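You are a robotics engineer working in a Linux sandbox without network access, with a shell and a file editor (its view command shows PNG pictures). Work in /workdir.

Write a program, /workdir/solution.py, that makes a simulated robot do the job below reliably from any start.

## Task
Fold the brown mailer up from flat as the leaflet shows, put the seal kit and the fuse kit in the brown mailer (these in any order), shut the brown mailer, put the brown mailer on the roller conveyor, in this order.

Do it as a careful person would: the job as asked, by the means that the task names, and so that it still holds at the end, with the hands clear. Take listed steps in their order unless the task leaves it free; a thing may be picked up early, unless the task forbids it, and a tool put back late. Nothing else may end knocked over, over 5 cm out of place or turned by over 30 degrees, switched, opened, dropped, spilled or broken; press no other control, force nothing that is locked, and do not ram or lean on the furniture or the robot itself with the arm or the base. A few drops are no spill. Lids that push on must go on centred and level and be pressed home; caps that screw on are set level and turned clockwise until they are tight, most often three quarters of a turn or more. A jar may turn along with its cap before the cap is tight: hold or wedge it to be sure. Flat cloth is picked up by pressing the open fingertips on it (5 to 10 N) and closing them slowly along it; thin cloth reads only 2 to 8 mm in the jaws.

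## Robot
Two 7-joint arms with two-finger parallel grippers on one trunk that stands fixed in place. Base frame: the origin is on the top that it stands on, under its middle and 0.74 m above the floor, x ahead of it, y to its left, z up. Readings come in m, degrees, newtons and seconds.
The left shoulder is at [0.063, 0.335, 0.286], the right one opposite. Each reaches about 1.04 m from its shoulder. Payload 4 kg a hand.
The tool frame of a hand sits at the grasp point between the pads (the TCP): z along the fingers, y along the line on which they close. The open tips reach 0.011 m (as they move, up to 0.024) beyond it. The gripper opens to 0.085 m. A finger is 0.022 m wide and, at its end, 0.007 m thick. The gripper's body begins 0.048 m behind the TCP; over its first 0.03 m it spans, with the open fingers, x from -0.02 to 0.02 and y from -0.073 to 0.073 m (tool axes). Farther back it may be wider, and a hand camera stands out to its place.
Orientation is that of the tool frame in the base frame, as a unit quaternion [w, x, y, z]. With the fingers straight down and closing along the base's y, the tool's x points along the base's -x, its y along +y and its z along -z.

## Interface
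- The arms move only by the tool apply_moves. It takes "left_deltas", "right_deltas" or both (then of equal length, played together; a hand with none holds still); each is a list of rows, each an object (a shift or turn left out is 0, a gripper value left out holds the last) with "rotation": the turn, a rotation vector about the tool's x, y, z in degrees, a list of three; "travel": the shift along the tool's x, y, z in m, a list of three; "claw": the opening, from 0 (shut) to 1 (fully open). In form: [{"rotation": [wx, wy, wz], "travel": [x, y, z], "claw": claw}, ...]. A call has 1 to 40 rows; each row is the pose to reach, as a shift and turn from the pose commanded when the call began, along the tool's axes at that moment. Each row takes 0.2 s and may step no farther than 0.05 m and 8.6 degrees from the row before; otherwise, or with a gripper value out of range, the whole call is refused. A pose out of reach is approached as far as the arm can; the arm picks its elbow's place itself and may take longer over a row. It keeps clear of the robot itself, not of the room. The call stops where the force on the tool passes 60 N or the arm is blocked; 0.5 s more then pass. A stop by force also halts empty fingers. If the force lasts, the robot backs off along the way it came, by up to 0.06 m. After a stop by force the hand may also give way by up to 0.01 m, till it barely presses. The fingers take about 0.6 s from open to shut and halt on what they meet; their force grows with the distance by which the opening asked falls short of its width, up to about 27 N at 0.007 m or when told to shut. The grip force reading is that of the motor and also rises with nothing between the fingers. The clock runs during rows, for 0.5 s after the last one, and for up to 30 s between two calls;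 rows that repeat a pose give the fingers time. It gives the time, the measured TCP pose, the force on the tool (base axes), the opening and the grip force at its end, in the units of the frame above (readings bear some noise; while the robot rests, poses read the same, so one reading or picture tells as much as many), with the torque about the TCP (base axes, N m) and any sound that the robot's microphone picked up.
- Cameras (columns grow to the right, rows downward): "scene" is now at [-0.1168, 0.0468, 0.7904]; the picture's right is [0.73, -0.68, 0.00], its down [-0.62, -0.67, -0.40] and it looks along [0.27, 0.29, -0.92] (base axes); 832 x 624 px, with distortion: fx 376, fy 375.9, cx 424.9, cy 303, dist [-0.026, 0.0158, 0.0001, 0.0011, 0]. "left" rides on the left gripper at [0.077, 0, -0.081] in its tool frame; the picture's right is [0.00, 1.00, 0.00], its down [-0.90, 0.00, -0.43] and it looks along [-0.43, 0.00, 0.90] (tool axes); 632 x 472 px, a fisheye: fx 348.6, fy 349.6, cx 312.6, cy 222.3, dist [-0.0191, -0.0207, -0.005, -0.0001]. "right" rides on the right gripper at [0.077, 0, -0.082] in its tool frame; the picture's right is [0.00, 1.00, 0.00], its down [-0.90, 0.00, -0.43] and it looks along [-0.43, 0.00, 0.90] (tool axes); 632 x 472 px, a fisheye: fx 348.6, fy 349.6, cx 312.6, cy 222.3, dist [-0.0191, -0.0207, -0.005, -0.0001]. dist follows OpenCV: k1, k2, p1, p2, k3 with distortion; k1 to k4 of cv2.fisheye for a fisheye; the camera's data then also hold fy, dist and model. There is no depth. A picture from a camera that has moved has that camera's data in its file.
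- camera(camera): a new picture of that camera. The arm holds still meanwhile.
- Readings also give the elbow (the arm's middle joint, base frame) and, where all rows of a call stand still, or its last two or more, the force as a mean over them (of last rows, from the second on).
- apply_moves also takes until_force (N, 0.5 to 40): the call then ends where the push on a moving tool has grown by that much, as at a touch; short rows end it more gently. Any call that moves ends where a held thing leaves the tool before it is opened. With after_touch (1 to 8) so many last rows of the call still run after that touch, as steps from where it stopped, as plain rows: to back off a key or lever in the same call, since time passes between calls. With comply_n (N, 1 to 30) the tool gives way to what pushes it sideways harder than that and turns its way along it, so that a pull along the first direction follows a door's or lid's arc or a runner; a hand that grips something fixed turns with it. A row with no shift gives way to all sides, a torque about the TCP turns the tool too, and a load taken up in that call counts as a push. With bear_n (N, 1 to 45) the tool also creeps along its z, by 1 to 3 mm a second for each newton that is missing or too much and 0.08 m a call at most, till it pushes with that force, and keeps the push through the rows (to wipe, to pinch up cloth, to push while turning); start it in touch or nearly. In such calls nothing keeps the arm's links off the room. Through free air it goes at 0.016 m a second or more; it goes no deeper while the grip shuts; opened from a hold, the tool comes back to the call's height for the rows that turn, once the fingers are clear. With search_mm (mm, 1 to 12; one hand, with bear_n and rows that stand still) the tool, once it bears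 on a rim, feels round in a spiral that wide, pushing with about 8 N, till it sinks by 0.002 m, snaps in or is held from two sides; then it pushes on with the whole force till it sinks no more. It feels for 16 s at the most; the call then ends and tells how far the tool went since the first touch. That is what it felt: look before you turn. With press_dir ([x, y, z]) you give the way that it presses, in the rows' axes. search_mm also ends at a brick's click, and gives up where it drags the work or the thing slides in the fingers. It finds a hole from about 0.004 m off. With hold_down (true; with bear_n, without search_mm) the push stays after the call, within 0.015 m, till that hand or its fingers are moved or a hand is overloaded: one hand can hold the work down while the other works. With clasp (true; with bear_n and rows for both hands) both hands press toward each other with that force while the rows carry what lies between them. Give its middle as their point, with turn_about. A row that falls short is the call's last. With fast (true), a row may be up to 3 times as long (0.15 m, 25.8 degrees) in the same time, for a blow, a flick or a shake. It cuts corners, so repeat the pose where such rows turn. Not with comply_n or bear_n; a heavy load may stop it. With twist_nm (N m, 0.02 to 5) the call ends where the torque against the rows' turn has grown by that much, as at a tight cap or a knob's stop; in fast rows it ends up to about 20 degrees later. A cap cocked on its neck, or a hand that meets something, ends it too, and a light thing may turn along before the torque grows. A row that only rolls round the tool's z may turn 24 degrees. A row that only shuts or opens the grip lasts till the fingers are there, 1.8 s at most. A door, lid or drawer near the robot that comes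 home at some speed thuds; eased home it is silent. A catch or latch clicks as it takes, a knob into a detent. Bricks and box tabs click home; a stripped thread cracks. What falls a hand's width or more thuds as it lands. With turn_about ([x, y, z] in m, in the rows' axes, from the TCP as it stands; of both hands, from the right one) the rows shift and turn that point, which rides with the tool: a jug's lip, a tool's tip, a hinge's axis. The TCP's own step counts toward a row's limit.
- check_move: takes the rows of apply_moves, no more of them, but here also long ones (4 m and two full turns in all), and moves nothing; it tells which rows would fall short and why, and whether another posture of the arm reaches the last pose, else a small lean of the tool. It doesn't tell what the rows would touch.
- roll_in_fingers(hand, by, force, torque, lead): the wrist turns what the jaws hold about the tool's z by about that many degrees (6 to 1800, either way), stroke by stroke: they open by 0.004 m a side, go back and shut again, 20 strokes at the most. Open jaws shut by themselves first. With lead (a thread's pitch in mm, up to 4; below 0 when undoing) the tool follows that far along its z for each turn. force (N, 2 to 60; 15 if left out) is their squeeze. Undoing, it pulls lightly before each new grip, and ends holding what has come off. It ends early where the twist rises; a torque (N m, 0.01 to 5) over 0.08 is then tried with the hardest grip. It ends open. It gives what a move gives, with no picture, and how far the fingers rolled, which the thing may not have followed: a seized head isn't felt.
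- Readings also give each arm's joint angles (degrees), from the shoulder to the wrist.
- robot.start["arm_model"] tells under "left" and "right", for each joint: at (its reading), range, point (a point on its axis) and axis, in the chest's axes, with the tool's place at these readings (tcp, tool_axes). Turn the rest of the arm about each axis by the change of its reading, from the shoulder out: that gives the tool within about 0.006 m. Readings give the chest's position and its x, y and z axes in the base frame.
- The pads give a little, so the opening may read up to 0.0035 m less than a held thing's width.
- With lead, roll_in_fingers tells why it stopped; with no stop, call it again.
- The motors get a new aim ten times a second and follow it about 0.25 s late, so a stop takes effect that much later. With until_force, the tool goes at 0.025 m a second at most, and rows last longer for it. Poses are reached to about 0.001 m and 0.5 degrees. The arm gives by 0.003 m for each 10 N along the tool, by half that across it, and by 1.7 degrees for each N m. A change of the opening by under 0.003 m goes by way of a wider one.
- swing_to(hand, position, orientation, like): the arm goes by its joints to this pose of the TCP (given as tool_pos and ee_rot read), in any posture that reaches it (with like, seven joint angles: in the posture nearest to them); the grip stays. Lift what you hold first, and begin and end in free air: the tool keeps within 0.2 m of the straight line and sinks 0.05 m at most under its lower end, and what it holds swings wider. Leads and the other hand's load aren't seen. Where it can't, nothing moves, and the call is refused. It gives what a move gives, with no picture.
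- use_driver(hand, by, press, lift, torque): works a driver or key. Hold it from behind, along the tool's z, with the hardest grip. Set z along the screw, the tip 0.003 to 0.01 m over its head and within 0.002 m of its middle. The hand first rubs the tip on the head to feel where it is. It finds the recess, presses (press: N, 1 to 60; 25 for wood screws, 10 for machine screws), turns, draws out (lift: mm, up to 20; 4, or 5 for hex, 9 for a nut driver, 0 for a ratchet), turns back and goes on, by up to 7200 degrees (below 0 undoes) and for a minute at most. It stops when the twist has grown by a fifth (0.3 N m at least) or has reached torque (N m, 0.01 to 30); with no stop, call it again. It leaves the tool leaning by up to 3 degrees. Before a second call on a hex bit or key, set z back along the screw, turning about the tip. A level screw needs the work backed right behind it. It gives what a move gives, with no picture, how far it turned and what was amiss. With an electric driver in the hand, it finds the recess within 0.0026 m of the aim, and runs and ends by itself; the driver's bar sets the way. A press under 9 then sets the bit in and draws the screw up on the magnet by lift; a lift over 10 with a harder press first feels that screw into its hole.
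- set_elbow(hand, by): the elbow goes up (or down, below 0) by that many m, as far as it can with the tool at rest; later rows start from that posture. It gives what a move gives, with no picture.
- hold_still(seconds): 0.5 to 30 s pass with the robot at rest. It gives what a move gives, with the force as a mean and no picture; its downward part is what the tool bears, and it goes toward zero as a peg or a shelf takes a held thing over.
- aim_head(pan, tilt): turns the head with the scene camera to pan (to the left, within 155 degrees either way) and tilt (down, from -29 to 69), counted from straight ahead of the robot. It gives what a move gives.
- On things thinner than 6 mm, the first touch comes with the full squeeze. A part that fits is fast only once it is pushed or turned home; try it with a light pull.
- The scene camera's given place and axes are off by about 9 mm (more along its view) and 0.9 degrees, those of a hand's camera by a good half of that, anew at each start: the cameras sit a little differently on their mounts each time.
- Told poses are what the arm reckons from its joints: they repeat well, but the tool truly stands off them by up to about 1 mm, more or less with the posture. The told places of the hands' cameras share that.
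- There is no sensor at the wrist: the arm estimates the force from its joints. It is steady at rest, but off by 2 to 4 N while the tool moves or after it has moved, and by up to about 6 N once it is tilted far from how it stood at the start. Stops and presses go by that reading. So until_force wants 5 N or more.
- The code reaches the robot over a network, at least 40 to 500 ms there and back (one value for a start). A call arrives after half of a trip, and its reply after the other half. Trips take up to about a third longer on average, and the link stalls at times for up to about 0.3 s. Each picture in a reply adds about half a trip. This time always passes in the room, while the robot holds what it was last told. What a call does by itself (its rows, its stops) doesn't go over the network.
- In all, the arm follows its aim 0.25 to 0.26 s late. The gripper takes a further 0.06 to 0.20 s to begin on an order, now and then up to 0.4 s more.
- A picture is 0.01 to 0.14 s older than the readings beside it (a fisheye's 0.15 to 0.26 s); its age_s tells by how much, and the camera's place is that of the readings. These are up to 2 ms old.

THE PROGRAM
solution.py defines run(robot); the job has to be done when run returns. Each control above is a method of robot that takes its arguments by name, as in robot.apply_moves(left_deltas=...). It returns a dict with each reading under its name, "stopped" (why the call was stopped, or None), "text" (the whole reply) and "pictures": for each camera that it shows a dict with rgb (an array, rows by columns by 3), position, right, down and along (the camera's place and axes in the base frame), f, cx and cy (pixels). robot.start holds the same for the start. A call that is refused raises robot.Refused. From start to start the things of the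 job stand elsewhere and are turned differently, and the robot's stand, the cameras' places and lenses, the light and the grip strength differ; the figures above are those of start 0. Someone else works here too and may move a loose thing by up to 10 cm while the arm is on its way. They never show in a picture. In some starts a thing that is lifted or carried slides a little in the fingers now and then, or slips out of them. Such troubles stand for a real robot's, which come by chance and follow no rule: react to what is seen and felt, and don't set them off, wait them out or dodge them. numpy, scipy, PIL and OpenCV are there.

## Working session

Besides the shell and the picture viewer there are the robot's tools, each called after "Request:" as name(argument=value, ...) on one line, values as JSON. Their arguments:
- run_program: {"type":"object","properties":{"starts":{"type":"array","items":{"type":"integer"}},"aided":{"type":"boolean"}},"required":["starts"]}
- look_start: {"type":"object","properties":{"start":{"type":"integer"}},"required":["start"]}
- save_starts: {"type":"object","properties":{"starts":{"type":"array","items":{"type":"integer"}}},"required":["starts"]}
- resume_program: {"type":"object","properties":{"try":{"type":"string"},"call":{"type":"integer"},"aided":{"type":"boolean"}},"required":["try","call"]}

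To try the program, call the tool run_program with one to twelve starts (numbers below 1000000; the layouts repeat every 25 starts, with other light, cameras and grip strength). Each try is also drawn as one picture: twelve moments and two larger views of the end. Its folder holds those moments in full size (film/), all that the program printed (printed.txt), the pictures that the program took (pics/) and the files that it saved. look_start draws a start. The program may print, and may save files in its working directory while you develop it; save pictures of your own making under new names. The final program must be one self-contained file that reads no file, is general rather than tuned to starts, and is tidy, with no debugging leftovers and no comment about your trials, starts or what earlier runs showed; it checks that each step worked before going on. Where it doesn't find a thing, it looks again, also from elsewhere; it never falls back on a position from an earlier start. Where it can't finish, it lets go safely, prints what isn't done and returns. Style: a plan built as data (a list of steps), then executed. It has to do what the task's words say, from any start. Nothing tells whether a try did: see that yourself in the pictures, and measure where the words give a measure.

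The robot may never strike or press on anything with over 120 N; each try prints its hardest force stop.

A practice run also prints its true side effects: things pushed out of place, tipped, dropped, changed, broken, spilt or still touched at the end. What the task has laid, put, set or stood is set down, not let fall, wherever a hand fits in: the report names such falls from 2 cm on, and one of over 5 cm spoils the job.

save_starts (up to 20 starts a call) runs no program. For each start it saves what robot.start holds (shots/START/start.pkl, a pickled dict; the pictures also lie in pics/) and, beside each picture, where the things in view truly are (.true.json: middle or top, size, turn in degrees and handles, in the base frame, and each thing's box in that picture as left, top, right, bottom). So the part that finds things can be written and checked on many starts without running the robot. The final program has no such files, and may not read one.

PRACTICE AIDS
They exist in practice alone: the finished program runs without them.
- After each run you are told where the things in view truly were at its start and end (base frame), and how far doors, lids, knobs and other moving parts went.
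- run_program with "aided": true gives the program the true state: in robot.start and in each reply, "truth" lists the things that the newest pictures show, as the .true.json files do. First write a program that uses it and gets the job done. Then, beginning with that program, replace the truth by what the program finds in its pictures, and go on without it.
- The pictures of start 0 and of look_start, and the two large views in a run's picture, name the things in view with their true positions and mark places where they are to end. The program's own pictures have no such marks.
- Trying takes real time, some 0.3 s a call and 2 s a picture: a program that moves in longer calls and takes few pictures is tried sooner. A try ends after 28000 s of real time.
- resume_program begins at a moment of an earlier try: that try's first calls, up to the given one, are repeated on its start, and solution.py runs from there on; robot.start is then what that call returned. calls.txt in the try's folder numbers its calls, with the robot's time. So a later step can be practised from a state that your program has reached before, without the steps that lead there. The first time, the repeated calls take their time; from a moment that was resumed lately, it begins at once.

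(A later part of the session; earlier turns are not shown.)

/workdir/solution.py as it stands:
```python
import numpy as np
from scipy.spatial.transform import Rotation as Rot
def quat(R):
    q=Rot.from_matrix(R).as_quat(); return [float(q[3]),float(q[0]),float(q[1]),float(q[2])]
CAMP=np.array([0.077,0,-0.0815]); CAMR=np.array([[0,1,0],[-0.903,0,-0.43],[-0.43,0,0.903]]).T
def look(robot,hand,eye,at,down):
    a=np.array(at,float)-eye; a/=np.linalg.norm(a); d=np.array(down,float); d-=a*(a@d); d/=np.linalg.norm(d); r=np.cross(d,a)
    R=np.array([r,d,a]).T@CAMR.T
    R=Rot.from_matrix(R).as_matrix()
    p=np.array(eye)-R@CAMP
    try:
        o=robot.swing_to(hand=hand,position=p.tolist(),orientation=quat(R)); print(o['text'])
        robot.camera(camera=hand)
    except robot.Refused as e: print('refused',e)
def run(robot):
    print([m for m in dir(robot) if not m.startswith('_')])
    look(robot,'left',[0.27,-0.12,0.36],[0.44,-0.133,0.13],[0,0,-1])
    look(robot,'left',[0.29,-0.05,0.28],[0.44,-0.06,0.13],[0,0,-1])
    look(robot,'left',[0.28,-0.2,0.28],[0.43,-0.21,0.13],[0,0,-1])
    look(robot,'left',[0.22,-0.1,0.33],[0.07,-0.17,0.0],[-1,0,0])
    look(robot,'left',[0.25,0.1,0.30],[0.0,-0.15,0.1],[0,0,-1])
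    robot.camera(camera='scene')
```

```bash
cd /workdir; cat > w/lib.py <<'E'
import numpy as np, cv2
from scipy.spatial.transform import Rotation as Rot
np.set_printoptions(suppress=True,precision=4,linewidth=200)
HANDS=('left','right')
UP=np.array([0,0,1.])
def V(*a): return np.array(a,float)
def unit(v): v=np.asarray(v,float); return v/np.linalg.norm(v)
def rot(axis,deg): return Rot.from_rotvec(unit(axis)*np.radians(deg)).as_matrix()
def quat(R):
    q=Rot.from_matrix(R).as_quat(); return [float(q[3]),float(q[0]),float(q[1]),float(q[2])]
def unquat(q): return Rot.from_quat([q[1],q[2],q[3],q[0]]).as_matrix()
def axes(z,x):
    z=unit(z); x=np.asarray(x,float); x=unit(x-z*(x@z)); return np.array([x,np.cross(z,x),z]).T
def reach(claw):
    dy=0.037-0.0426*(1-claw); return 0.011+np.sqrt(0.0575**2-dy*dy)-0.044
class Bot:
    def __init__(s,robot):
        s.robot=robot; s.last=robot.start; s.cmd={}
        for h in HANDS: s.sync(h,float(np.clip(s.last[h+'_width']/0.085,0,1)))
    def pose(s,h): return np.array(s.last[h+'_tool_pos'],float),unquat(s.last[h+'_ee_rot'])
    def force(s,h): return np.array(s.last[h+'_force'],float)
    def sync(s,h,claw=None): s.cmd[h]=(*s.pose(h),s.cmd[h][2] if claw is None else claw)
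    def rows(s,h,way,step=0.03,turn=7.):
        out=[]; p0,R0,c0=s.cmd[h]
        for p,R,c in way:
            p=p0 if p is None else np.asarray(p,float); R=R0 if R is None else R; c=c0 if c is None else c
            w=Rot.from_matrix(R0.T@R).as_rotvec()
            n=max(1,int(np.ceil(np.linalg.norm(p-p0)/step)),int(np.ceil(np.degrees(np.linalg.norm(w))/turn)))
            out+=[(p0+(p-p0)*k/n,R0@Rot.from_rotvec(w*k/n).as_matrix(),c0+(c-c0)*k/n) for k in range(1,n+1)]
            p0,R0,c0=p,R,c
        return out
    def play(s,paths,**kw):
        n=max(map(len,paths.values()))
        paths={h:r+[r[-1]]*(n-len(r)) for h,r in paths.items()}
        for k in range(0,n,40):
            args={}
            for h,r in paths.items():
                p0,R0,_=s.cmd[h]
                args[h+'_deltas']=[dict(travel=(R0.T@(p-p0)).tolist(),rotation=np.degrees(Rot.from_matrix(R0.T@R).as_rotvec()).tolist(),claw=float(c)) for p,R,c in r[k:k+40]]
            s.last=s.robot.apply_moves(**args,**kw)
            for h,r in paths.items():
                s.cmd[h]=r[k:k+40][-1]
                if s.last['stopped'] or 'bear_n' in kw: s.sync(h)
            if s.last['stopped']: return s.last['stopped']
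    def go(s,h,*way,step=0.03,turn=7.,**kw): return s.play({h:s.rows(h,way,step,turn)},**kw)
    def swing(s,h,p,R,like=None):
        kw={} if like is None else dict(like=[float(x) for x in like])
        s.last=s.robot.swing_to(hand=h,position=[float(x) for x in p],orientation=quat(R),**kw); s.cmd[h]=(np.array(p,float),R,s.cmd[h][2])
    def look(s,cam):
        s.last=s.robot.camera(camera=cam); return s.last['pictures'][cam]
    def say(s,tag,*hs):
        t=f"{tag} t={s.last['time']:.0f}"
        for h in hs:
            p,R=s.pose(h); t+=f" | {h[0]} p={p} e={(p-s.cmd[h][0])*1000} F={s.force(h)} w={s.last[h+'_width']}"
        extra=[l for l in s.last['text'].split('\n') if not l.startswith(('time','left_','right_','chest','head','pictures','truth'))]
        print(t,s.last['stopped'] or '',*extra)
SHORT={'brown mailer ':'','left ':'L','right ':'R',' wall':'','front':'F','back':'B',' ear':'e','outer':'o','inner':'i','wall top':'t','lid wing':'w','tuck flap':'tuck'}
def truth(b,cams=('scene',),show=True):
    d={}
    for c in cams:
        b.look(c)
        t=b.last.get('truth',[])
        if isinstance(t,dict): t=t.get('things',t)
        for x in t: d[x['name']]=x
    def sh(n):
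        for a,c in SHORT.items(): n=n.replace(a,c)
        return n
    if show:
        m=d.get('brown mailer',{})
        print('   T',m.get('centre'),m.get('yaw'),m.get('tilt'),' '.join(f"{sh(n)}={x['now']:.0f}" for n,x in sorted(d.items()) if 'mailer' in n and 'now' in x))
    return d
class Frame:
    def __init__(s,c,yaw): s.c=V(c[0],c[1],0); s.yaw=yaw; s.R=rot(UP,yaw)
    def p(s,*a): return s.c+s.R@V(*a)
    def d(s,*a): return s.R@V(*a)
    def loc(s,p): return s.R.T@(np.asarray(p)-s.c)
def tip(p,R,claw): return (p-R[:,2]*reach(claw),R,claw)
E
cat > w/e1.py <<'E'
def run(robot):
    b=Bot(robot)
    d=truth(b); m=d['brown mailer']; F=Frame(m['centre'],m['yaw'])
    print(list(b.last.keys()))
    R=axes(-UP,F.d(0,1,0))
    b.go('left',tip(F.p(0,0,0.15),R,1)); b.say('above','left'); b.look('left')
    b.go('left',tip(F.p(0,0,0.015),R,1)); b.say('near','left')
    b.go('left',tip(F.p(0,0,-0.01),R,1),until_force=6,step=0.002); b.say('touch','left')
    b.go('left',*[(None,None,None)]*3); b.say('rest','left')
    p=b.cmd['left'][0]
    b.go('left',(p+V(0,-0.1,0),None,None),step=0.01,bear_n=10); b.say('drag','left')
    truth(b)
    b.go('left',(b.cmd['left'][0]+V(0,0,0.1),None,None)); b.say('up','left')
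    truth(b,('scene','left'))
E
cat w/lib.py w/e1.py > solution.py
```

```text
(no output)
```

Request:
run_program(starts=[6], aided=true)

```text
start 6: the program ran to its end; ended at 19 s after 11 calls; force stops 0; side effects: none; picture: runs/005_start6/film.png
truly, at the start (base frame, m): brown mailer middle [0.276, 0.264, 0.002], turned 89.0 degrees; seal kit middle [0.242, -0.097, 0.009], turned -35.0 degrees; brown mailer inside top [0.272, 0.264, 0.003], turned 89.0 degrees; fuse kit middle [0.131, -0.151, 0.009], turned -84.0 degrees; roller conveyor top [0.085, 0.625, 0.05], turned 90.0 degrees; brown mailer left inner wall middle [0.272, 0.081, 0.002], turned to 0.0 degrees (shut 90.0, open 0.0); brown mailer left front ear middle [0.356, 0.153, 0.002], turned to -0.0 degrees (shut 90.0, open 0.0); brown mailer left wall top middle [0.273, 0.113, 0.002], turned to 0.0 degrees (shut 90.0, open 0.0); brown mailer left outer wall middle [0.273, 0.146, 0.002], turned to -0.0 degrees (shut 90.0, open 0.0); first dispatch roller middle [0.287, 0.625, 0.038], turned to 0.0 degrees (shut 0.0, open 360.0); brown mailer right inner wall middle [0.28, 0.447, 0.002], turned to 0.0 degrees (shut 90.0, open 0.0); brown mailer right front ear middle [0.36, 0.371, 0.002], turned to -0.0 degrees (shut 90.0, open 0.0); second dispatch roller middle [0.256, 0.625, 0.038], turned to 0.0 degrees (shut 0.0, open 360.0); brown mailer right wall top middle [0.279, 0.415, 0.002], turned to 0.0 degrees (shut 90.0, open 0.0); brown mailer left back ear middle [0.192, 0.157, 0.002], turned to 0.0 degrees (shut 90.0, open 0.0); brown mailer right outer wall middle [0.278, 0.382, 0.002], turned to -0.0 degrees (shut 90.0, open 0.0)
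truly, at the end (base frame, m): brown mailer middle [0.276, 0.264, 0.002], turned 89.0 degrees; seal kit middle [0.242, -0.097, 0.009], turned -35.0 degrees; brown mailer inside top [0.272, 0.264, 0.003], turned 89.0 degrees; fuse kit middle [0.131, -0.151, 0.009], turned -84.0 degrees; roller conveyor top [0.085, 0.625, 0.05], turned 90.0 degrees; brown mailer left outer wall middle [0.273, 0.146, 0.002], turned to -0.0 degrees (shut 90.0, open 0.0); brown mailer left wall top middle [0.273, 0.113, 0.002], turned to 0.0 degrees (shut 90.0, open 0.0); brown mailer left front ear middle [0.356, 0.153, 0.002], turned to -0.0 degrees (shut 90.0, open 0.0); brown mailer left inner wall middle [0.272, 0.081, 0.002], turned to 0.0 degrees (shut 90.0, open 0.0); brown mailer left back ear middle [0.192, 0.157, 0.002], turned to 0.0 degrees (shut 90.0, open 0.0); brown mailer front wall middle [0.359, 0.262, 0.002], turned to -0.0 degrees (shut 90.0, open 0.0); brown mailer back wall middle [0.192, 0.265, 0.002], turned to -0.0 degrees (shut 90.0, open 0.0); brown mailer left lid wing middle [0.108, 0.169, 0.002], turned to 0.0 degrees (shut 90.0, open 0.0); brown mailer lid middle [0.111, 0.267, 0.002], turned to -0.0 degrees (shut 90.0, open 0.0); brown mailer right outer wall middle [0.278, 0.382, 0.002], turned to -0.0 degrees (shut 90.0, open 0.0); brown mailer right front ear middle [0.36, 0.371, 0.002], turned to -0.0 degrees (shut 90.0, open 0.0)
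truly, parts that move: brown mailer left inner wall turns from 90 (shut) to 0 (open) degrees: 0 at the start, 0 to 0 on the way, 0 at the end; brown mailer left front ear turns from 90 (shut) to 0 (open) degrees: -0 at the start, -0 to -0 on the way, -0 at the end; brown mailer left wall top turns from 90 (shut) to 0 (open) degrees: 0 at the start, 0 to 0 on the way, 0 at the end; brown mailer left outer wall turns from 90 (shut) to 0 (open) degrees: -0 at the start, -0 to -0 on the way, -0 at the end; first dispatch roller turns from 0 (shut) to 360 (open) degrees: 0 at the start, 0 to 0 on the way, 0 at the end; brown mailer right inner wall turns from 90 (shut) to 0 (open) degrees: 0 at the start, 0 to 0 on the way, 0 at the end; brown mailer right front ear turns from 90 (shut) to 0 (open) degrees: -0 at the start, -0 to -0 on the way, -0 at the end; second dispatch roller turns from 0 (shut) to 360 (open) degrees: 0 at the start, 0 to 0 on the way, 0 at the end
   T [0.276, 0.264, 0.002] 89.0 0 LBe=0 LFe=-0 Li=0 Lo=-0 Lt=0 RFe=-0 Ri=0 Ro=-0 Rt=0
['stopped', 'text', 'taken', 'truth', 'pictures']
above t=5 | l p=[0.2748 0.2638 0.1613] e=[-1.2    -0.2     0.2858] F=[ 1.1 -0.9 -1.4] w=0.0852  left joints allow a turn about the tool's z of: [360.0, -70.0]
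near t=10 | l p=[0.2777 0.2639 0.063 ] e=[ 1.7    -0.1    36.9858] F=[ 1.1 -1.3  1.3] w=0.0852  left hand out of reach, approached as far as the arm can: row 4 (row 4: joint 4, 7 at its end (1 is at the shoulder); short by 0.01 m and 0.0 degrees) left joints allow a turn about the tool's z of: [360.0, -10.0]
touch t=12 | l p=[0.2798 0.2628 0.0519] e=[ 3.8    -1.2    50.8858] F=[ 3.4 -1.2 -0.1] w=0.0852  left hand out of reach, approached as far as the arm can: row 7 (row 7: joint 4, 7 at its end (1 is at the shoulder); short by 0.004 m and 0.0 degrees) left joints allow a turn about the tool's z of: [360.0, -10.0]
rest t=13 | l p=[0.2796 0.2627 0.052 ] e=[ 3.6    -1.3    50.9858] F=[ 2.5 -0.8 -0.2] w=0.0852  left joints allow a turn about the tool's z of: [360.0, -10.0]
drag t=16 | l p=[0.2792 0.1624 0.0206] e=[0. 0. 0.] F=[ 1.2  1.  -0.2] w=0.0852  left joints allow a turn about the tool's z of: [360.0, -30.0]
   T [0.276, 0.264, 0.002] 89.0 0 B=-0 F=-0 LBe=0 LFe=-0 Li=0 Lw=0 Lo=-0 Lt=0 lid=-0 RFe=-0 Ro=-0
up t=18 | l p=[0.279  0.1625 0.1213] e=[-0.2  0.1  0.7] F=[ 1.6 -1.6  1.4] w=0.0852  left joints allow a turn about the tool's z of: [360.0, -50.0]
   T [0.276, 0.264, 0.002] 89.0 0 B=-0 F=-0 LBe=0 LFe=-0 Li=0 Lw=0 Lo=-0 Lt=0 lid=-0 RFe=-0 Ro=-0
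```

```bash
cd /workdir; cat > w/kin.py <<'E'
LINK=(0.4208,0.3143,0.3095)
RANGE=np.array([[-175,175],[-126,126],[-175,175],[2,145],[-175,175],[-117,117],[-175,175]],float)
SIDE={'left':1.,'right':-1.}
def shoulder(h): return V(0.06,0.33*SIDE[h],0.2857)
def Rz(a): c,s=np.cos(a),np.sin(a); return np.array([[c,-s,0],[s,c,0],[0,0,1]])
def Ry(a): c,s=np.cos(a),np.sin(a); return np.array([[c,0,s],[0,1,0],[-s,0,c]])
def ik(h,p,R,swivel=0.,flip=False):
    """joint angles (deg), elbow, wrist; None if out of reach"""
    S=shoulder(h); W=p-R[:,2]*LINK[2]; d=np.linalg.norm(W-S); a,b,_=LINK
    if not abs(a-b)<d<a+b: return None
    n=(W-S)/d; u=rot(n,swivel)@unit(UP-n*n[2]); k=(a*a-b*b+d*d)/(2*d)
    E=S+n*k+u*np.sqrt(a*a-k*k); e=(E-S)/a; f=(W-E)/b
    q1=np.arctan2(e[1],e[0]); q2=np.arccos(e[2])
    if e[:2]@(W-S)[:2]<0: q1,q2=np.arctan2(-e[1],-e[0]),-q2
    M=Rz(q1)@Ry(q2); g=M.T@f; q3=np.arctan2(g[1],g[0]); q4=np.arccos(np.clip(g[2],-1,1))
    M=M@Rz(q3)@Ry(q4); g=M.T@R[:,2]; q5=np.arctan2(g[1],g[0]); q6=np.arccos(np.clip(g[2],-1,1))
    if flip: q5,q6=np.arctan2(-g[1],-g[0]),-q6
    M=M@Rz(q5)@Ry(q6); g=M.T@-R[:,0]; q7=np.arctan2(g[1],g[0]); s=SIDE[h]
    return np.degrees([-s*q1,q2,s*q3,q4,s*q5,q6,s*q7]),E,W
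E
cat > w/e1.py <<'E'
def press(b,h,F,x,y,R,claw,N=10):
    b.go(h,tip(F.p(x,y,0.10),R,claw)); b.go(h,tip(F.p(x,y,0.008),R,claw)); b.say('near',h)
    b.go(h,tip(F.p(x,y,-0.01),R,claw),until_force=6,step=0.002); b.say('touch',h)
def run(robot):
    b=Bot(robot)
    d=truth(b); m=d['brown mailer']; F=Frame(m['centre'],m['yaw'])
    b.go('left',(V(0.35,0.55,0.3),None,None))
    R=axes(-UP,F.d(0,1,0))
    press(b,'right',F,0,0,R,1)
    b.go('right',*[(None,None,None)]*3,bear_n=10); b.say('bear','right')
    p=b.cmd['right'][0]; G=Frame((0.27,0.13),90)
    b.go('right',(V(0.27,0.13,p[2]),axes(-UP,G.d(0,1,0)),None),step=0.01,turn=3,bear_n=10); b.say('drag','right')
    b.go('right',(b.cmd['right'][0]+V(0,0,0.1),None,None)); b.say('up','right')
    d=truth(b,('right',)); m=d['brown mailer']; F=Frame(m['centre'],m['yaw'])
    R=axes(-UP,F.d(0,1,0))
    b.go('right',tip(F.p(-0.225,0,0.1),R,0))
    press(b,'left',F,0.03,0,R,0)
    b.go('left',*[(None,None,None)]*5,bear_n=15,hold_down=True); b.say('hold','left')
    h='right'
    press(b,h,F,-0.225,0,R,0)
    z=b.pose(h)[0][2]-reach(0)+0.0015; print('z',z)
    b.go(h,tip(F.p(-0.225,0,z+0.001),R,0),(None,None,None),(None,None,None)); b.say('skim',h)
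    b.go(h,tip(F.p(-0.20,0,z+0.001),R,0),until_force=6,step=0.001); b.say('edge',h,'left')
    x=F.loc(b.pose(h)[0])[0]; print('x',x)
    truth(b,('right',))
    for dx,dz in [(0.001,0.005),(0.002,0.012),(0.006,0.025),(0.015,0.035),(0.04,0.04)]:
        b.go(h,tip(F.p(x+dx,0,z+dz),R,0),step=0.003); b.say('lift',h,'left'); truth(b,('right',))
    b.go(h,tip(F.p(x-0.01,0,0.04),R,0),step=0.005); b.say('back',h); truth(b,('right','scene'))
E
cat w/lib.py w/kin.py w/e1.py > solution.py; cat w/lib.py w/kin.py > w/t.py; cat >> w/t.py <<'E'
R=unquat([0,0,1,0])
for sw in (0,10,-10): print(ik('right',V(0.3745,0.0354,0.2854),R,sw))
print(ik('left',V(0.4533,-0.0777,0.3119),R,0))
E
python3 w/t.py
```

```text
(array([ 49.2814,  24.7794,  -0.    ,  78.6239,   0.    ,  76.5967, 130.7186]), array([ 0.1751, -0.1963,  0.6678]), array([0.3745, 0.0354, 0.5949]))
(array([ 36.8428,  25.7038, -19.6951,  78.6239,   8.6229,  77.1386, 123.3476]), array([ 0.2061, -0.2206,  0.6649]), array([0.3745, 0.0354, 0.5949]))
(array([ 61.72  ,  25.7038,  19.6951,  78.6239,  -8.6229,  77.1386, 138.0896]), array([ 0.1465, -0.1693,  0.6649]), array([0.3745, 0.0354, 0.5949]))
(array([ 46.0299,  36.8199,  -0.    ,  53.3916,   0.    ,  89.7885, 133.9701]), array([0.2351, 0.1485, 0.6226]), array([ 0.4533, -0.0777,  0.6214]))
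```

Request:
run_program(starts=[14], aided=true)

```text
start 14: the program ran to its end; ended at 44 s after 33 calls; force stops 0; side effects: mailer is still touched; picture: runs/006_start14/film.png
truly, at the start (base frame, m): brown mailer middle [0.275, 0.244, 0.002], turned 64.0 degrees; seal kit middle [0.335, -0.172, 0.009], turned -89.0 degrees; brown mailer inside top [0.271, 0.246, 0.003], turned 64.0 degrees; fuse kit middle [0.171, -0.174, 0.009], turned 75.0 degrees; roller conveyor top [0.135, 0.625, 0.05], turned 90.0 degrees; brown mailer left front ear middle [0.301, 0.11, 0.002], turned to -0.0 degrees (shut 90.0, open 0.0); first dispatch roller middle [0.337, 0.625, 0.038], turned to 0.0 degrees (shut 0.0, open 360.0); second dispatch roller middle [0.306, 0.625, 0.038], turned to 0.0 degrees (shut 0.0, open 360.0); third dispatch roller middle [0.275, 0.625, 0.038], turned to 0.0 degrees (shut 0.0, open 360.0); fourth dispatch roller middle [0.244, 0.625, 0.038], turned to 0.0 degrees (shut 0.0, open 360.0); brown mailer left wall top middle [0.209, 0.108, 0.002], turned to 0.0 degrees (shut 90.0, open 0.0); brown mailer front wall middle [0.35, 0.208, 0.002], turned to 0.0 degrees (shut 90.0, open 0.0); brown mailer left inner wall middle [0.195, 0.079, 0.002], turned to 0.0 degrees (shut 90.0, open 0.0); fifth dispatch roller middle [0.213, 0.625, 0.038], turned to 0.0 degrees (shut 0.0, open 360.0); brown mailer left outer wall middle [0.223, 0.138, 0.002], turned to -0.0 degrees (shut 90.0, open 0.0); sixth dispatch roller middle [0.182, 0.625, 0.038], turned to 0.0 degrees (shut 0.0, open 360.0)
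truly, at the end (base frame, m): brown mailer middle [0.27, 0.194, 0.002], turned 68.0 degrees; seal kit middle [0.335, -0.172, 0.009], turned -89.0 degrees; brown mailer inside top [0.267, 0.195, 0.003], turned 68.0 degrees; fuse kit middle [0.171, -0.174, 0.009], turned 75.0 degrees; roller conveyor top [0.135, 0.625, 0.05], turned 90.0 degrees; brown mailer left inner wall middle [0.202, 0.024, 0.002], turned to 0.0 degrees (shut 90.0, open 0.0); brown mailer front wall middle [0.348, 0.163, 0.002], turned to 0.1 degrees (shut 90.0, open 0.0); brown mailer back wall middle [0.193, 0.225, 0.002], turned to 0.0 degrees (shut 90.0, open 0.0); brown mailer right outer wall middle [0.315, 0.303, 0.002], turned to 0.1 degrees (shut 90.0, open 0.0); brown mailer left wall top middle [0.214, 0.054, 0.002], turned to -0.2 degrees (shut 90.0, open 0.0); brown mailer right front ear middle [0.387, 0.264, 0.002], turned to 0.0 degrees (shut 90.0, open 0.0); brown mailer right back ear middle [0.235, 0.325, 0.002], turned to 0.0 degrees (shut 90.0, open 0.0); brown mailer right wall top middle [0.327, 0.334, 0.002], turned to 0.0 degrees (shut 90.0, open 0.0); brown mailer left outer wall middle [0.226, 0.084, 0.002], turned to 0.1 degrees (shut 90.0, open 0.0); brown mailer left back ear middle [0.154, 0.124, 0.002], turned to 0.0 degrees (shut 90.0, open 0.0); brown mailer left front ear middle [0.306, 0.062, 0.002], turned to 0.0 degrees (shut 90.0, open 0.0)
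truly, parts that move: brown mailer left front ear turns from 90 (shut) to 0 (open) degrees: -0 at the start, -0 to -0 on the way, 0 at the end; first dispatch roller turns from 0 (shut) to 360 (open) degrees: 0 at the start, 0 to 0 on the way, 0 at the end; second dispatch roller turns from 0 (shut) to 360 (open) degrees: 0 at the start, 0 to 0 on the way, 0 at the end; third dispatch roller turns from 0 (shut) to 360 (open) degrees: 0 at the start, 0 to 0 on the way, 0 at the end; fourth dispatch roller turns from 0 (shut) to 360 (open) degrees: 0 at the start, 0 to 0 on the way, 0 at the end; brown mailer left wall top turns from 90 (shut) to 0 (open) degrees: 0 at the start, -0.2 to 7.8 on the way, -0.2 at the end; brown mailer front wall turns from 90 (shut) to 0 (open) degrees: 0 at the start, 0 to 0.1 on the way, 0.1 at the end; brown mailer left inner wall turns from 90 (shut) to 0 (open) degrees: 0 at the start, 0 to 7.6 on the way, 0 at the end
.1892 -0.0074  0.0263] e=[0. 0. 0.] F=[1.7 0.3 3.5] w=0.0 | l p=[0.2803 0.2186 0.0265] e=[ 0.3  0.2 -0.1] F=[-2.   1.4 16.5] w=0.0 stopped in row 16 (right hand): the force on the tool changed by as much as was asked; the commanded pose now lies on the row's line, as far along as the tool got right joints allow a turn about the tool's z of: [240.0, -150.0] stopped in row 16 (right hand): the force on the tool changed by as much as was asked; the commanded pose now lies on the row's line, as far along as the tool got
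x -0.21384688290064038
   T [0.27, 0.192, 0.002] 68.0 0 B=0 F=0 LBe=0 LFe=0 Li=-0 Lo=0 Lt=-0 RBe=0 RFe=0 Ro=0 Rt=-0
lift t=33 | r p=[ 0.1884 -0.0092  0.0289] e=[-0.8662 -2.8518 -1.1   ] F=[-1.1 -5.3  1.5] w=0.0 | l p=[0.2803 0.2186 0.0266] e=[0.3 0.2 0. ] F=[-2.5  1.1 14. ] w=0.0  right joints allow a turn about the tool's z of: [240.0, -150.0]
   T [0.27, 0.192, 0.002] 68.0 0 B=0 F=0 LBe=0 LFe=0 Li=1 Lo=1 Lt=1 RBe=0 RFe=0 Ro=0 Rt=-0
lift t=35 | r p=[ 0.1888 -0.0082  0.0358] e=[-0.8408 -2.779  -1.2   ] F=[-1.6 -5.2  0.5] w=0.0 | l p=[0.2803 0.2187 0.0266] e=[0.3 0.3 0. ] F=[-2.9  0.9 14. ] w=0.0  right joints allow a turn about the tool's z of: [240.0, -150.0]
   T [0.27, 0.192, 0.002] 68.0 0 B=0 F=0 LBe=0 LFe=0 Li=2 Lo=2 Lt=3 RBe=0 RFe=0 Ro=0 Rt=-0
lift t=36 | r p=[ 0.1901 -0.0051  0.0495] e=[-1.0392 -3.3877 -0.5   ] F=[-1.3 -5.7  1.1] w=0.0 | l p=[0.2805 0.2189 0.0266] e=[0.5 0.5 0. ] F=[-3.1  1.  14. ] w=0.0  right joints allow a turn about the tool's z of: [240.0, -150.0]
   T [0.27, 0.192, 0.002] 68.0 0 B=0 F=0 LBe=0 LFe=0 Li=8 Lo=4 Lt=8 RBe=0 RFe=0 Ro=0 Rt=-0
lift t=38 | r p=[0.1945 0.0059 0.0598] e=[-0.0106 -0.7324 -0.2   ] F=[ 1.9 -0.6  1. ] w=0.0 | l p=[0.2805 0.2186 0.0264] e=[ 0.5  0.2 -0.2] F=[-3.1  1.1 14.5] w=0.0  right joints allow a turn about the tool's z of: [240.0, -150.0]
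   T [0.27, 0.194, 0.002] 68.0 0 B=0 F=0 LBe=0 LFe=0 Li=0 Lo=0 Lt=-0 RBe=0 RFe=0 Ro=0 Rt=0
lift t=41 | r p=[0.2037 0.0291 0.0647] e=[-0.1758 -0.712  -0.3   ] F=[ 1.2 -0.9  1.1] w=0.0 | l p=[0.2805 0.2186 0.0264] e=[ 0.5  0.2 -0.2] F=[-3.   1.3 14.1] w=0.0  right joints allow a turn about the tool's z of: [240.0, -150.0]
   T [0.27, 0.194, 0.002] 68.0 0 B=0 F=0 LBe=0 LFe=0 Li=0 Lo=0 Lt=-0 RBe=0 RFe=0 Ro=0 Rt=0
back t=44 | r p=[ 0.1848 -0.0177  0.0641] e=[-0.3455 -1.1528 -0.1267] F=[-0.3  0.8  1.3] w=0.0  right joints allow a turn about the tool's z of: [250.0, -160.0]
   T [0.27, 0.194, 0.002] 68.0 0 B=0 F=0 LBe=0 LFe=0 Li=0 Lo=0 Lt=-0 RBe=0 RFe=0 Ro=0 Rt=0
```

```bash
cd /workdir; cut -c1-330 runs/006_start14/printed.txt | sed 's/[a-z]* joints allow[^]]*]//' | head -16; cat runs/006_start14/calls.txt | tr '\n' ';'; ls runs/006_start14/pics | grep png | tr '\n' ' '
cat > w/sheet.py <<'E'
import sys,glob
from PIL import Image, ImageDraw
# usage: sheet.py run pattern [scale] [cols] [from] [to]
run=sorted(glob.glob(f'runs/{sys.argv[1]}*'))[-1]; fs=sorted(glob.glob(f'{run}/{sys.argv[2]}.png'))
sc=float(sys.argv[3]) if len(sys.argv)>3 else 1; cols=int(sys.argv[4]) if len(sys.argv)>4 else 3
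if len(sys.argv)>5: fs=fs[int(sys.argv[5]):int(sys.argv[6]) if len(sys.argv)>6 else None]
w,h=int(632*sc),int(472*sc)
W=Image.new('RGB',(w*cols,h*((len(fs)+cols-1)//cols)))
for j,f in enumerate(fs):
    im=Image.open(f).convert('RGB').resize((w,h),Image.LANCZOS); ImageDraw.Draw(im).text((3,3),f.split('/')[-1],fill=(255,255,0)); W.paste(im,((j%cols)*w,(j//cols)*h))
W.save('w/a.png'); print(len(fs),W.size)
E
python3 w/sheet.py 006 'pics/*right' 0.7 3 1 7
```

```text
   T [0.275, 0.244, 0.002] 64.0 0 F=0 LFe=-0 Li=0 Lo=-0 Lt=0
near t=5 | r p=[0.2749 0.2435 0.0193] e=[-0.1    -0.5     0.2858] F=[ 1.9 -0.6  3.5] w=0.0853  
touch t=7 | r p=[0.2751 0.2441 0.013 ] e=[0. 0. 0.] F=[ 1.4 -0.9  3.5] w=0.0853 stopped in row 7 (right hand): the force on the tool changed by as much as was asked; the commanded pose now lies on the row's line, as far along as the tool got  stopped in row 7 (right
bear t=8 | r p=[0.2752 0.2442 0.0127] e=[0. 0. 0.] F=[ 0.8 -3.7 10.8] w=0.0856  
drag t=12 | r p=[0.2715 0.1351 0.0119] e=[0. 0. 0.] F=[ 1.5  2.5 11.4] w=0.0863  
up t=12 | r p=[0.2711 0.1315 0.0269] e=[0. 0. 0.] F=[-0.1  1.4  4.3] w=0.0853 stopped in row 3 (right hand): the held thing left the tool; the commanded pose is now the measured one  stopped in row 3 (right hand): the held thing left the tool; the commanded pose is 
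   T [0.269, 0.191, 0.002] 68.0 0 B=0 F=0 LBe=0 LFe=0 Li=0 Lw=0 Lo=0 Lt=0 RBe=0 RFe=0 Ro=0
near t=20 | l p=[0.2801 0.2192 0.0324] e=[-0.1382  0.3845  0.1733] F=[-0.5 -0.4  3.3] w=0.0  
touch t=21 | l p=[0.28   0.2184 0.0268] e=[0. 0. 0.] F=[-2.1  0.7  3.5] w=0.0 stopped in row 5 (left hand): the force on the tool changed by as much as was asked; the commanded pose now lies on the row's line, as far along as the tool got  stopped in row 5 (left hand)
hold t=23 | l p=[0.28   0.2184 0.0266] e=[0. 0. 0.] F=[-4.2 -1.1 13.3] w=0.0  
near t=25 | r p=[ 0.183  -0.0196  0.0306] e=[-1.7135 -1.9836 -1.6267] F=[-1.  -1.8  0.9] w=0.0  
touch t=27 | r p=[ 0.1825 -0.0191  0.0235] e=[0. 0. 0.] F=[ 0.  -0.5  1.1] w=0.0 stopped in row 7 (right hand): the force on the tool changed by as much as was asked; the commanded pose now lies on the row's line, as far along as the tool got  stopped in row 7 (righ
z 0.0007733453712345574
skim t=28 | r p=[ 0.1849 -0.0182  0.0261] e=[ 0.1865 -0.5836  0.1   ] F=[-0.1 -1.6 -0.8] w=0.0  
edge t=32 | r p=[ 0.1892 -0.0074  0.0263] e=[0. 0. 0.] F=[1.7 0.3 3.5] w=0.0 | l p=[0.2803 0.2186 0.0265] e=[ 0.3  0.2 -0.1] F=[-2.   1.4 16.5] w=0.0 stopped in row 16 (right hand): the force on the tool changed by as much as was asked; the commanded pose now lies on the row's line, as far along as the tool got right joints allo
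x -0.21384688290064038
1 0.1 s camera;2 1.1 s apply_moves;3 3.9 s apply_moves;4 5.3 s apply_moves;5 7.3 s apply_moves;6 8.5 s apply_moves;7 11.5 s apply_moves;8 12.5 s apply_moves;9 12.6 s camera;10 14.7 s apply_moves;11 18.3 s apply_moves;12 19.7 s apply_moves;13 21.3 s apply_moves;14 22.9 s apply_moves;15 23.7 s apply_moves;16 25.2 s apply_moves;17 27.2 s apply_moves;18 28.4 s apply_moves;19 32.1 s apply_moves;20 32.2 s camera;21 33.2 s apply_moves;22 33.3 s camera;23 34.6 s apply_moves;24 34.7 s camera;25 36.4 s apply_moves;26 36.4 s camera;27 38.1 s apply_moves;28 38.2 s camera;29 40.6 s apply_moves;30 40.7 s camera;31 43.6 s apply_moves;32 43.7 s camera;33 43.8 s camera;000_left.png 000_right.png 000_scene.png 001_scene.png 011_right.png 025_right.png 027_right.png 029_right.png 031_right.png 034_right.png 036_right.png 039_right.png 040_scene.png 6 (1326, 660)
```

View /workdir/w/a.png

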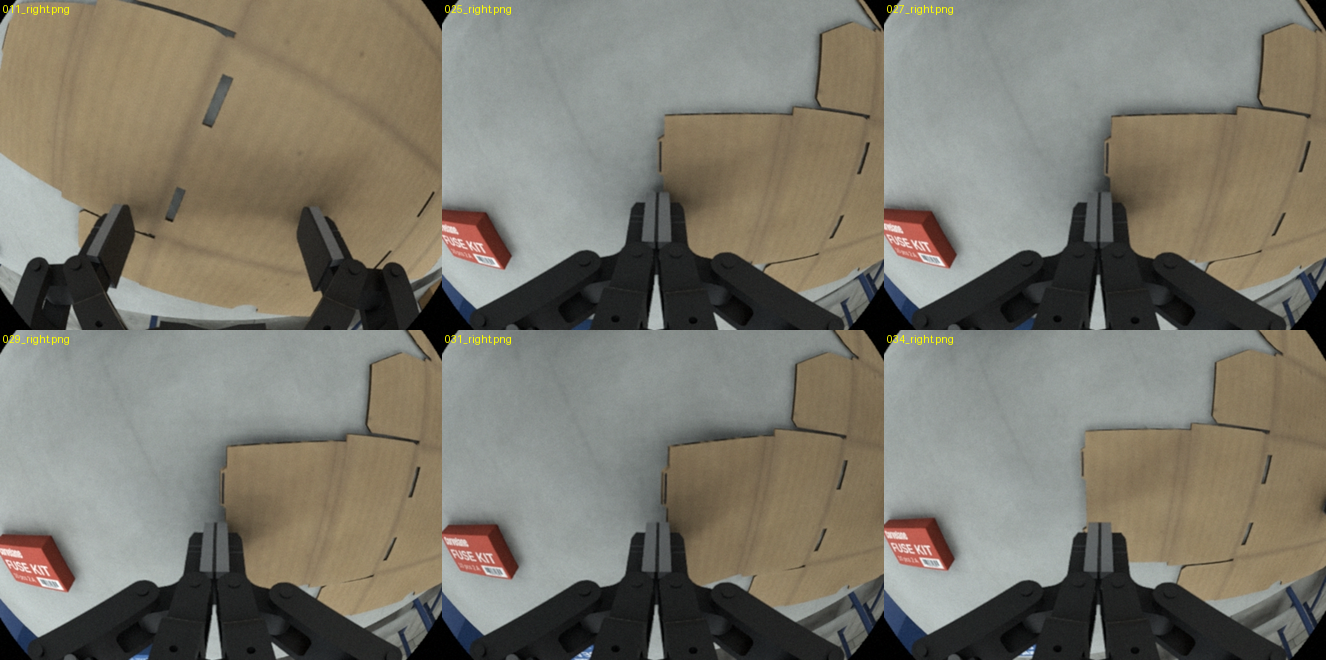

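View /workdir/runs/006_start14/film.png

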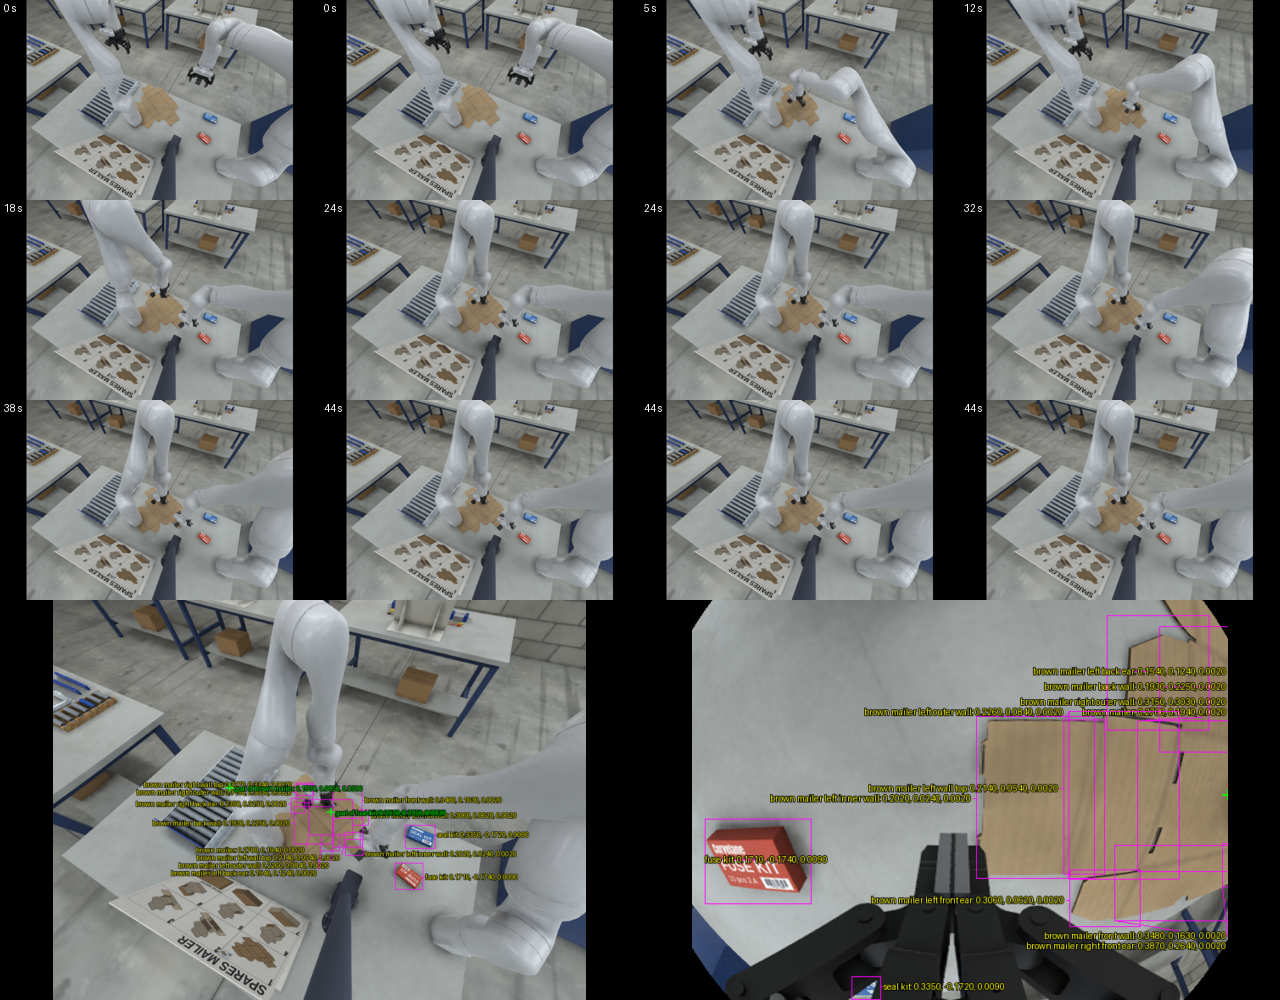

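```bash
cd /workdir; python3 - <<'E'
s=open('w/lib.py').read()
s=s.replace("""    def go(s,h,*way,step=0.03,turn=7.,**kw): return s.play({h:s.rows(h,way,step,turn)},**kw)""",
"""    def go(s,h,*way,step=0.03,turn=7.,**kw):
        rows=s.rows(h,way,step,turn); why=s.play({h:rows},**kw)
        if why and 'left the tool' in why:
            k=int(np.argmin([np.linalg.norm(r[0]-s.cmd[h][0]) for r in rows])); why=s.play({h:s.rows(h,rows[k:],step,turn)},**kw)
        return why""")
s=s.replace("""if not l.startswith(('time','left_','right_','chest','head','pictures','truth'))]
        print(t,s.last['stopped'] or '',*extra)""","""if not l.startswith(('time','left_','right_','chest','head','pictures','truth','stopped')) and 'joints allow' not in l]
        print(t,(s.last['stopped'] or '')[:75],*extra)""")
s=s.replace("""f" | {h[0]} p={p} e={(p-s.cmd[h][0])*1000} F""","""f" | {h[0]} p={p} e={((p-s.cmd[h][0])*1000).round(1)} F""")
open('w/lib.py','w').write(s)
E
cat > w/e1.py <<'E'
def press(b,h,F,x,y,R,claw,N=10):
    b.go(h,tip(F.p(x,y,0.10),R,claw)); b.go(h,tip(F.p(x,y,0.008),R,claw))
    b.go(h,tip(F.p(x,y,-0.01),R,claw),until_force=6,step=0.002); b.say('touch',h)
def frame(b,cam):
    d=truth(b,(cam,)); m=d['brown mailer']; return Frame(m['centre'],m['yaw'])
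def run(robot):
    b=Bot(robot)
    F=frame(b,'scene'); h='right'
    R=axes(-UP,F.d(0,1,0))
    press(b,h,F,0,0,R,1)
    for N,dy,da in [(6,-0.03,0),(12,-0.03,0),(25,-0.03,0),(12,0,-15),(25,0,15)]:
        b.go(h,*[(None,None,None)]*3,bear_n=N); b.say('bear',h)
        p,R,_=b.cmd[h]
        b.go(h,(p+V(0,dy,0),rot(UP,da)@R,None),step=0.005,turn=2,bear_n=N); b.say('drag',h)
        F=frame(b,h)
    b.go(h,(b.cmd[h][0]+V(0,0,0.05),None,None))
    R=axes(-UP,F.d(0,1,0))
    press(b,h,F,0,0,R,0)
    for N,dy,da in [(6,0.02,0),(15,-0.02,0)]:
        b.go(h,*[(None,None,None)]*3,bear_n=N); b.say('bear',h)
        p,R,_=b.cmd[h]
        b.go(h,(p+V(0,dy,0),rot(UP,da)@R,None),step=0.005,turn=2,bear_n=N); b.say('drag',h)
        F=frame(b,h)
    b.go(h,(b.cmd[h][0]+V(0,0,0.25),None,1))
    F=frame(b,h)
E
cat w/lib.py w/kin.py w/e1.py > solution.py
```

```text
(no output)
```

Request:
run_program(starts=[8], aided=true)

```text
start 8: the program ran to its end; ended at 40 s after 32 calls; force stops 0; side effects: none; picture: runs/007_start8/film.png
truly, at the start (base frame, m): brown mailer middle [0.245, 0.203, 0.002], turned 94.0 degrees; seal kit middle [0.252, -0.099, 0.009], turned 68.0 degrees; brown mailer inside top [0.241, 0.203, 0.003], turned 94.0 degrees; fuse kit middle [0.114, -0.093, 0.009], turned 96.0 degrees; roller conveyor top [0.085, 0.625, 0.05], turned 90.0 degrees; first dispatch roller middle [0.287, 0.625, 0.038], turned to 0.0 degrees (shut 0.0, open 360.0); second dispatch roller middle [0.256, 0.625, 0.038], turned to 0.0 degrees (shut 0.0, open 360.0); brown mailer left front ear middle [0.334, 0.1, 0.002], turned to -0.0 degrees (shut 90.0, open 0.0); brown mailer left inner wall middle [0.256, 0.02, 0.002], turned to 0.0 degrees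 (shut 90.0, open 0.0); brown mailer left wall top middle [0.254, 0.052, 0.002], turned to 0.0 degrees (shut 90.0, open 0.0); brown mailer left outer wall middle [0.252, 0.085, 0.002], turned to -0.0 degrees (shut 90.0, open 0.0); third dispatch roller middle [0.225, 0.625, 0.038], turned to 0.0 degrees (shut 0.0, open 360.0); fourth dispatch roller middle [0.194, 0.625, 0.038], turned to 0.0 degrees (shut 0.0, open 360.0); brown mailer front wall middle [0.328, 0.208, 0.002], turned to 0.0 degrees (shut 90.0, open 0.0); brown mailer left back ear middle [0.17, 0.089, 0.002], turned to 0.0 degrees (shut 90.0, open 0.0); fifth dispatch roller middle [0.163, 0.625, 0.038], turned to 0.0 degrees (shut 0.0, open 360.0)
truly, at the end (base frame, m): brown mailer middle [0.246, 0.164, 0.002], turned 92.0 degrees; seal kit middle [0.252, -0.102, 0.009], turned 69.0 degrees; brown mailer inside top [0.242, 0.164, 0.003], turned 92.0 degrees; fuse kit middle [0.114, -0.093, 0.009], turned 96.0 degrees; roller conveyor top [0.085, 0.625, 0.05], turned 90.0 degrees; brown mailer back wall middle [0.162, 0.16, 0.002], turned to 0.0 degrees (shut 90.0, open 0.0); brown mailer front wall middle [0.329, 0.167, 0.002], turned to 0.2 degrees (shut 90.0, open 0.0); brown mailer right outer wall middle [0.241, 0.282, 0.002], turned to 0.1 degrees (shut 90.0, open 0.0); brown mailer left outer wall middle [0.251, 0.046, 0.002], turned to 0.0 degrees (shut 90.0, open 0.0); brown mailer right back ear middle [0.159, 0.269, 0.002], turned to 0.0 degrees (shut 90.0, open 0.0); brown mailer right front ear middle [0.324, 0.276, 0.002], turned to 0.0 degrees (shut 90.0, open 0.0); brown mailer left back ear middle [0.168, 0.052, 0.002], turned to 0.3 degrees (shut 90.0, open 0.0); brown mailer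 left front ear middle [0.333, 0.059, 0.002], turned to 0.3 degrees (shut 90.0, open 0.0); brown mailer right wall top middle [0.24, 0.314, 0.002], turned to -0.0 degrees (shut 90.0, open 0.0); brown mailer left wall top middle [0.252, 0.013, 0.002], turned to 0.1 degrees (shut 90.0, open 0.0); brown mailer lid middle [0.081, 0.157, 0.002], turned to -0.0 degrees (shut 90.0, open 0.0)
truly, parts that move: first dispatch roller turns from 0 (shut) to 360 (open) degrees: 0 at the start, 0 to 0 on the way, 0 at the end; second dispatch roller turns from 0 (shut) to 360 (open) degrees: 0 at the start, 0 to 0 on the way, 0 at the end; brown mailer left front ear turns from 90 (shut) to 0 (open) degrees: -0 at the start, -0 to 0.3 on the way, 0.3 at the end; brown mailer left inner wall turns from 90 (shut) to 0 (open) degrees: 0 at the start, 0 to 0.1 on the way, 0.1 at the end; brown mailer left wall top turns from 90 (shut) to 0 (open) degrees: 0 at the start, 0 to 0.1 on the way, 0.1 at the end; brown mailer left outer wall turns from 90 (shut) to 0 (open) degrees: -0 at the start, -0 to 0.6 on the way, 0 at the end; third dispatch roller turns from 0 (shut) to 360 (open) degrees: 0 at the start, 0 to 0 on the way, 0 at the end; fourth dispatch roller turns from 0 (shut) to 360 (open) degrees: 0 at the start, 0 to 0 on the way, 0 at the end
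   T [0.245, 0.203, 0.002] 94.0 0 F=0 LBe=0 LFe=-0 Li=0 Lo=-0 Lt=0
touch t=6 | r p=[0.2452 0.2031 0.0137] e=[0. 0. 0.] F=[-1.  -1.1  2.1] w=0.0853 stopped in row 6 (right hand): the force on the tool changed by as much as 
bear t=8 | r p=[0.2452 0.2032 0.0135] e=[0. 0. 0.] F=[-2.3 -3.   7. ] w=0.0856 
drag t=10 | r p=[0.2449 0.1755 0.0133] e=[0. 0. 0.] F=[-2.   4.1  6.8] w=0.0859 
   T [0.244, 0.19, 0.002] 93.0 0 B=0 F=0 LBe=0 LFe=0 Lo=0 Lt=-0 lid=0 RBe=0 RFe=0 Ro=0 Rt=-0
bear t=11 | r p=[0.2449 0.1749 0.0133] e=[0. 0. 0.] F=[-2.5  1.1 12.2] w=0.0859 
drag t=13 | r p=[0.2457 0.1492 0.0127] e=[0. 0. 0.] F=[-2.6  5.7 11.8] w=0.0868 
   T [0.245, 0.178, 0.002] 93.0 0 B=0 F=0 LBe=0 LFe=0 Li=0 Lo=0 Lt=0 lid=-0 RBe=0 RFe=0 Ro=0
bear t=14 | r p=[0.2457 0.1492 0.0124] e=[0. 0. 0.] F=[-4.2  2.7 24.6] w=0.0868 
drag t=16 | r p=[0.2465 0.1257 0.0121] e=[0. 0. 0.] F=[-3.3 10.9 25.1] w=0.0859 
   T [0.245, 0.167, 0.002] 93.0 0 B=0 F=0 LBe=0 LFe=0 Li=0 Lo=1 Lt=-0 lid=-0 RBe=0 RFe=0 Ro=0
bear t=18 | r p=[0.2463 0.119  0.0124] e=[0. 0. 0.] F=[-0.8  5.3 13.6] w=0.0865 
drag t=20 | r p=[0.2444 0.1166 0.0122] e=[0. 0. 0.] F=[-4.4  1.2 13.3] w=0.0871 
   T [0.245, 0.163, 0.002] 92.0 0 B=0 F=0 LBe=0 LFe=0 Li=0 Lw=0 Lo=0 Lt=0 lid=0 RBe=0 Ro=0
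bear t=22 | r p=[0.2445 0.1169 0.0119] e=[0. 0. 0.] F=[-5.  -1.1 25. ] w=0.0877 
drag t=24 | r p=[0.2442 0.1171 0.0102] e=[0. 0. 0.] F=[-6.4 -0.6 25. ] w=0.088 
   T [0.245, 0.163, 0.002] 92.0 0 B=0 F=0 LBe=0 LFe=0 Li=0 Lw=0 Lo=0 Lt=0 lid=0 RBe=0 Ro=0
touch t=31 | r p=[0.2444 0.162  0.0268] e=[0. 0. 0.] F=[-1.4  0.   1.5] w=0.0 stopped in row 5 (right hand): the force on the tool changed by as much as 
bear t=32 | r p=[0.2444 0.162  0.0266] e=[0. 0. 0.] F=[-2.2 -1.6  6.7] w=0.0 
drag t=34 | r p=[0.2448 0.1812 0.0269] e=[0. 0. 0.] F=[-0.9 -4.6  6.7] w=0.0 
   T [0.246, 0.171, 0.002] 93.0 0 B=0 F=0 LBe=0 LFe=0 Lo=0 Lt=0 lid=0 RBe=0 RFe=0 Ro=0 Rt=-0
bear t=35 | r p=[0.2448 0.1814 0.0266] e=[0. 0. 0.] F=[-1.4 -8.3 16.5] w=0.0 
drag t=37 | r p=[0.2449 0.1693 0.0267] e=[0. 0. 0.] F=[-3.   7.1 13.9] w=0.0 
   T [0.246, 0.165, 0.002] 92.0 0 B=0 F=0 LBe=0 LFe=0 Lo=0 Lt=0 lid=-0 RBe=0 RFe=0 Ro=0 Rt=-0
   T [0.246, 0.164, 0.002] 92.0 0 B=0 F=0 LBe=0 LFe=0 Lo=0 Lt=0 lid=-0 RBe=0 RFe=0 Ro=0 Rt=-0
```

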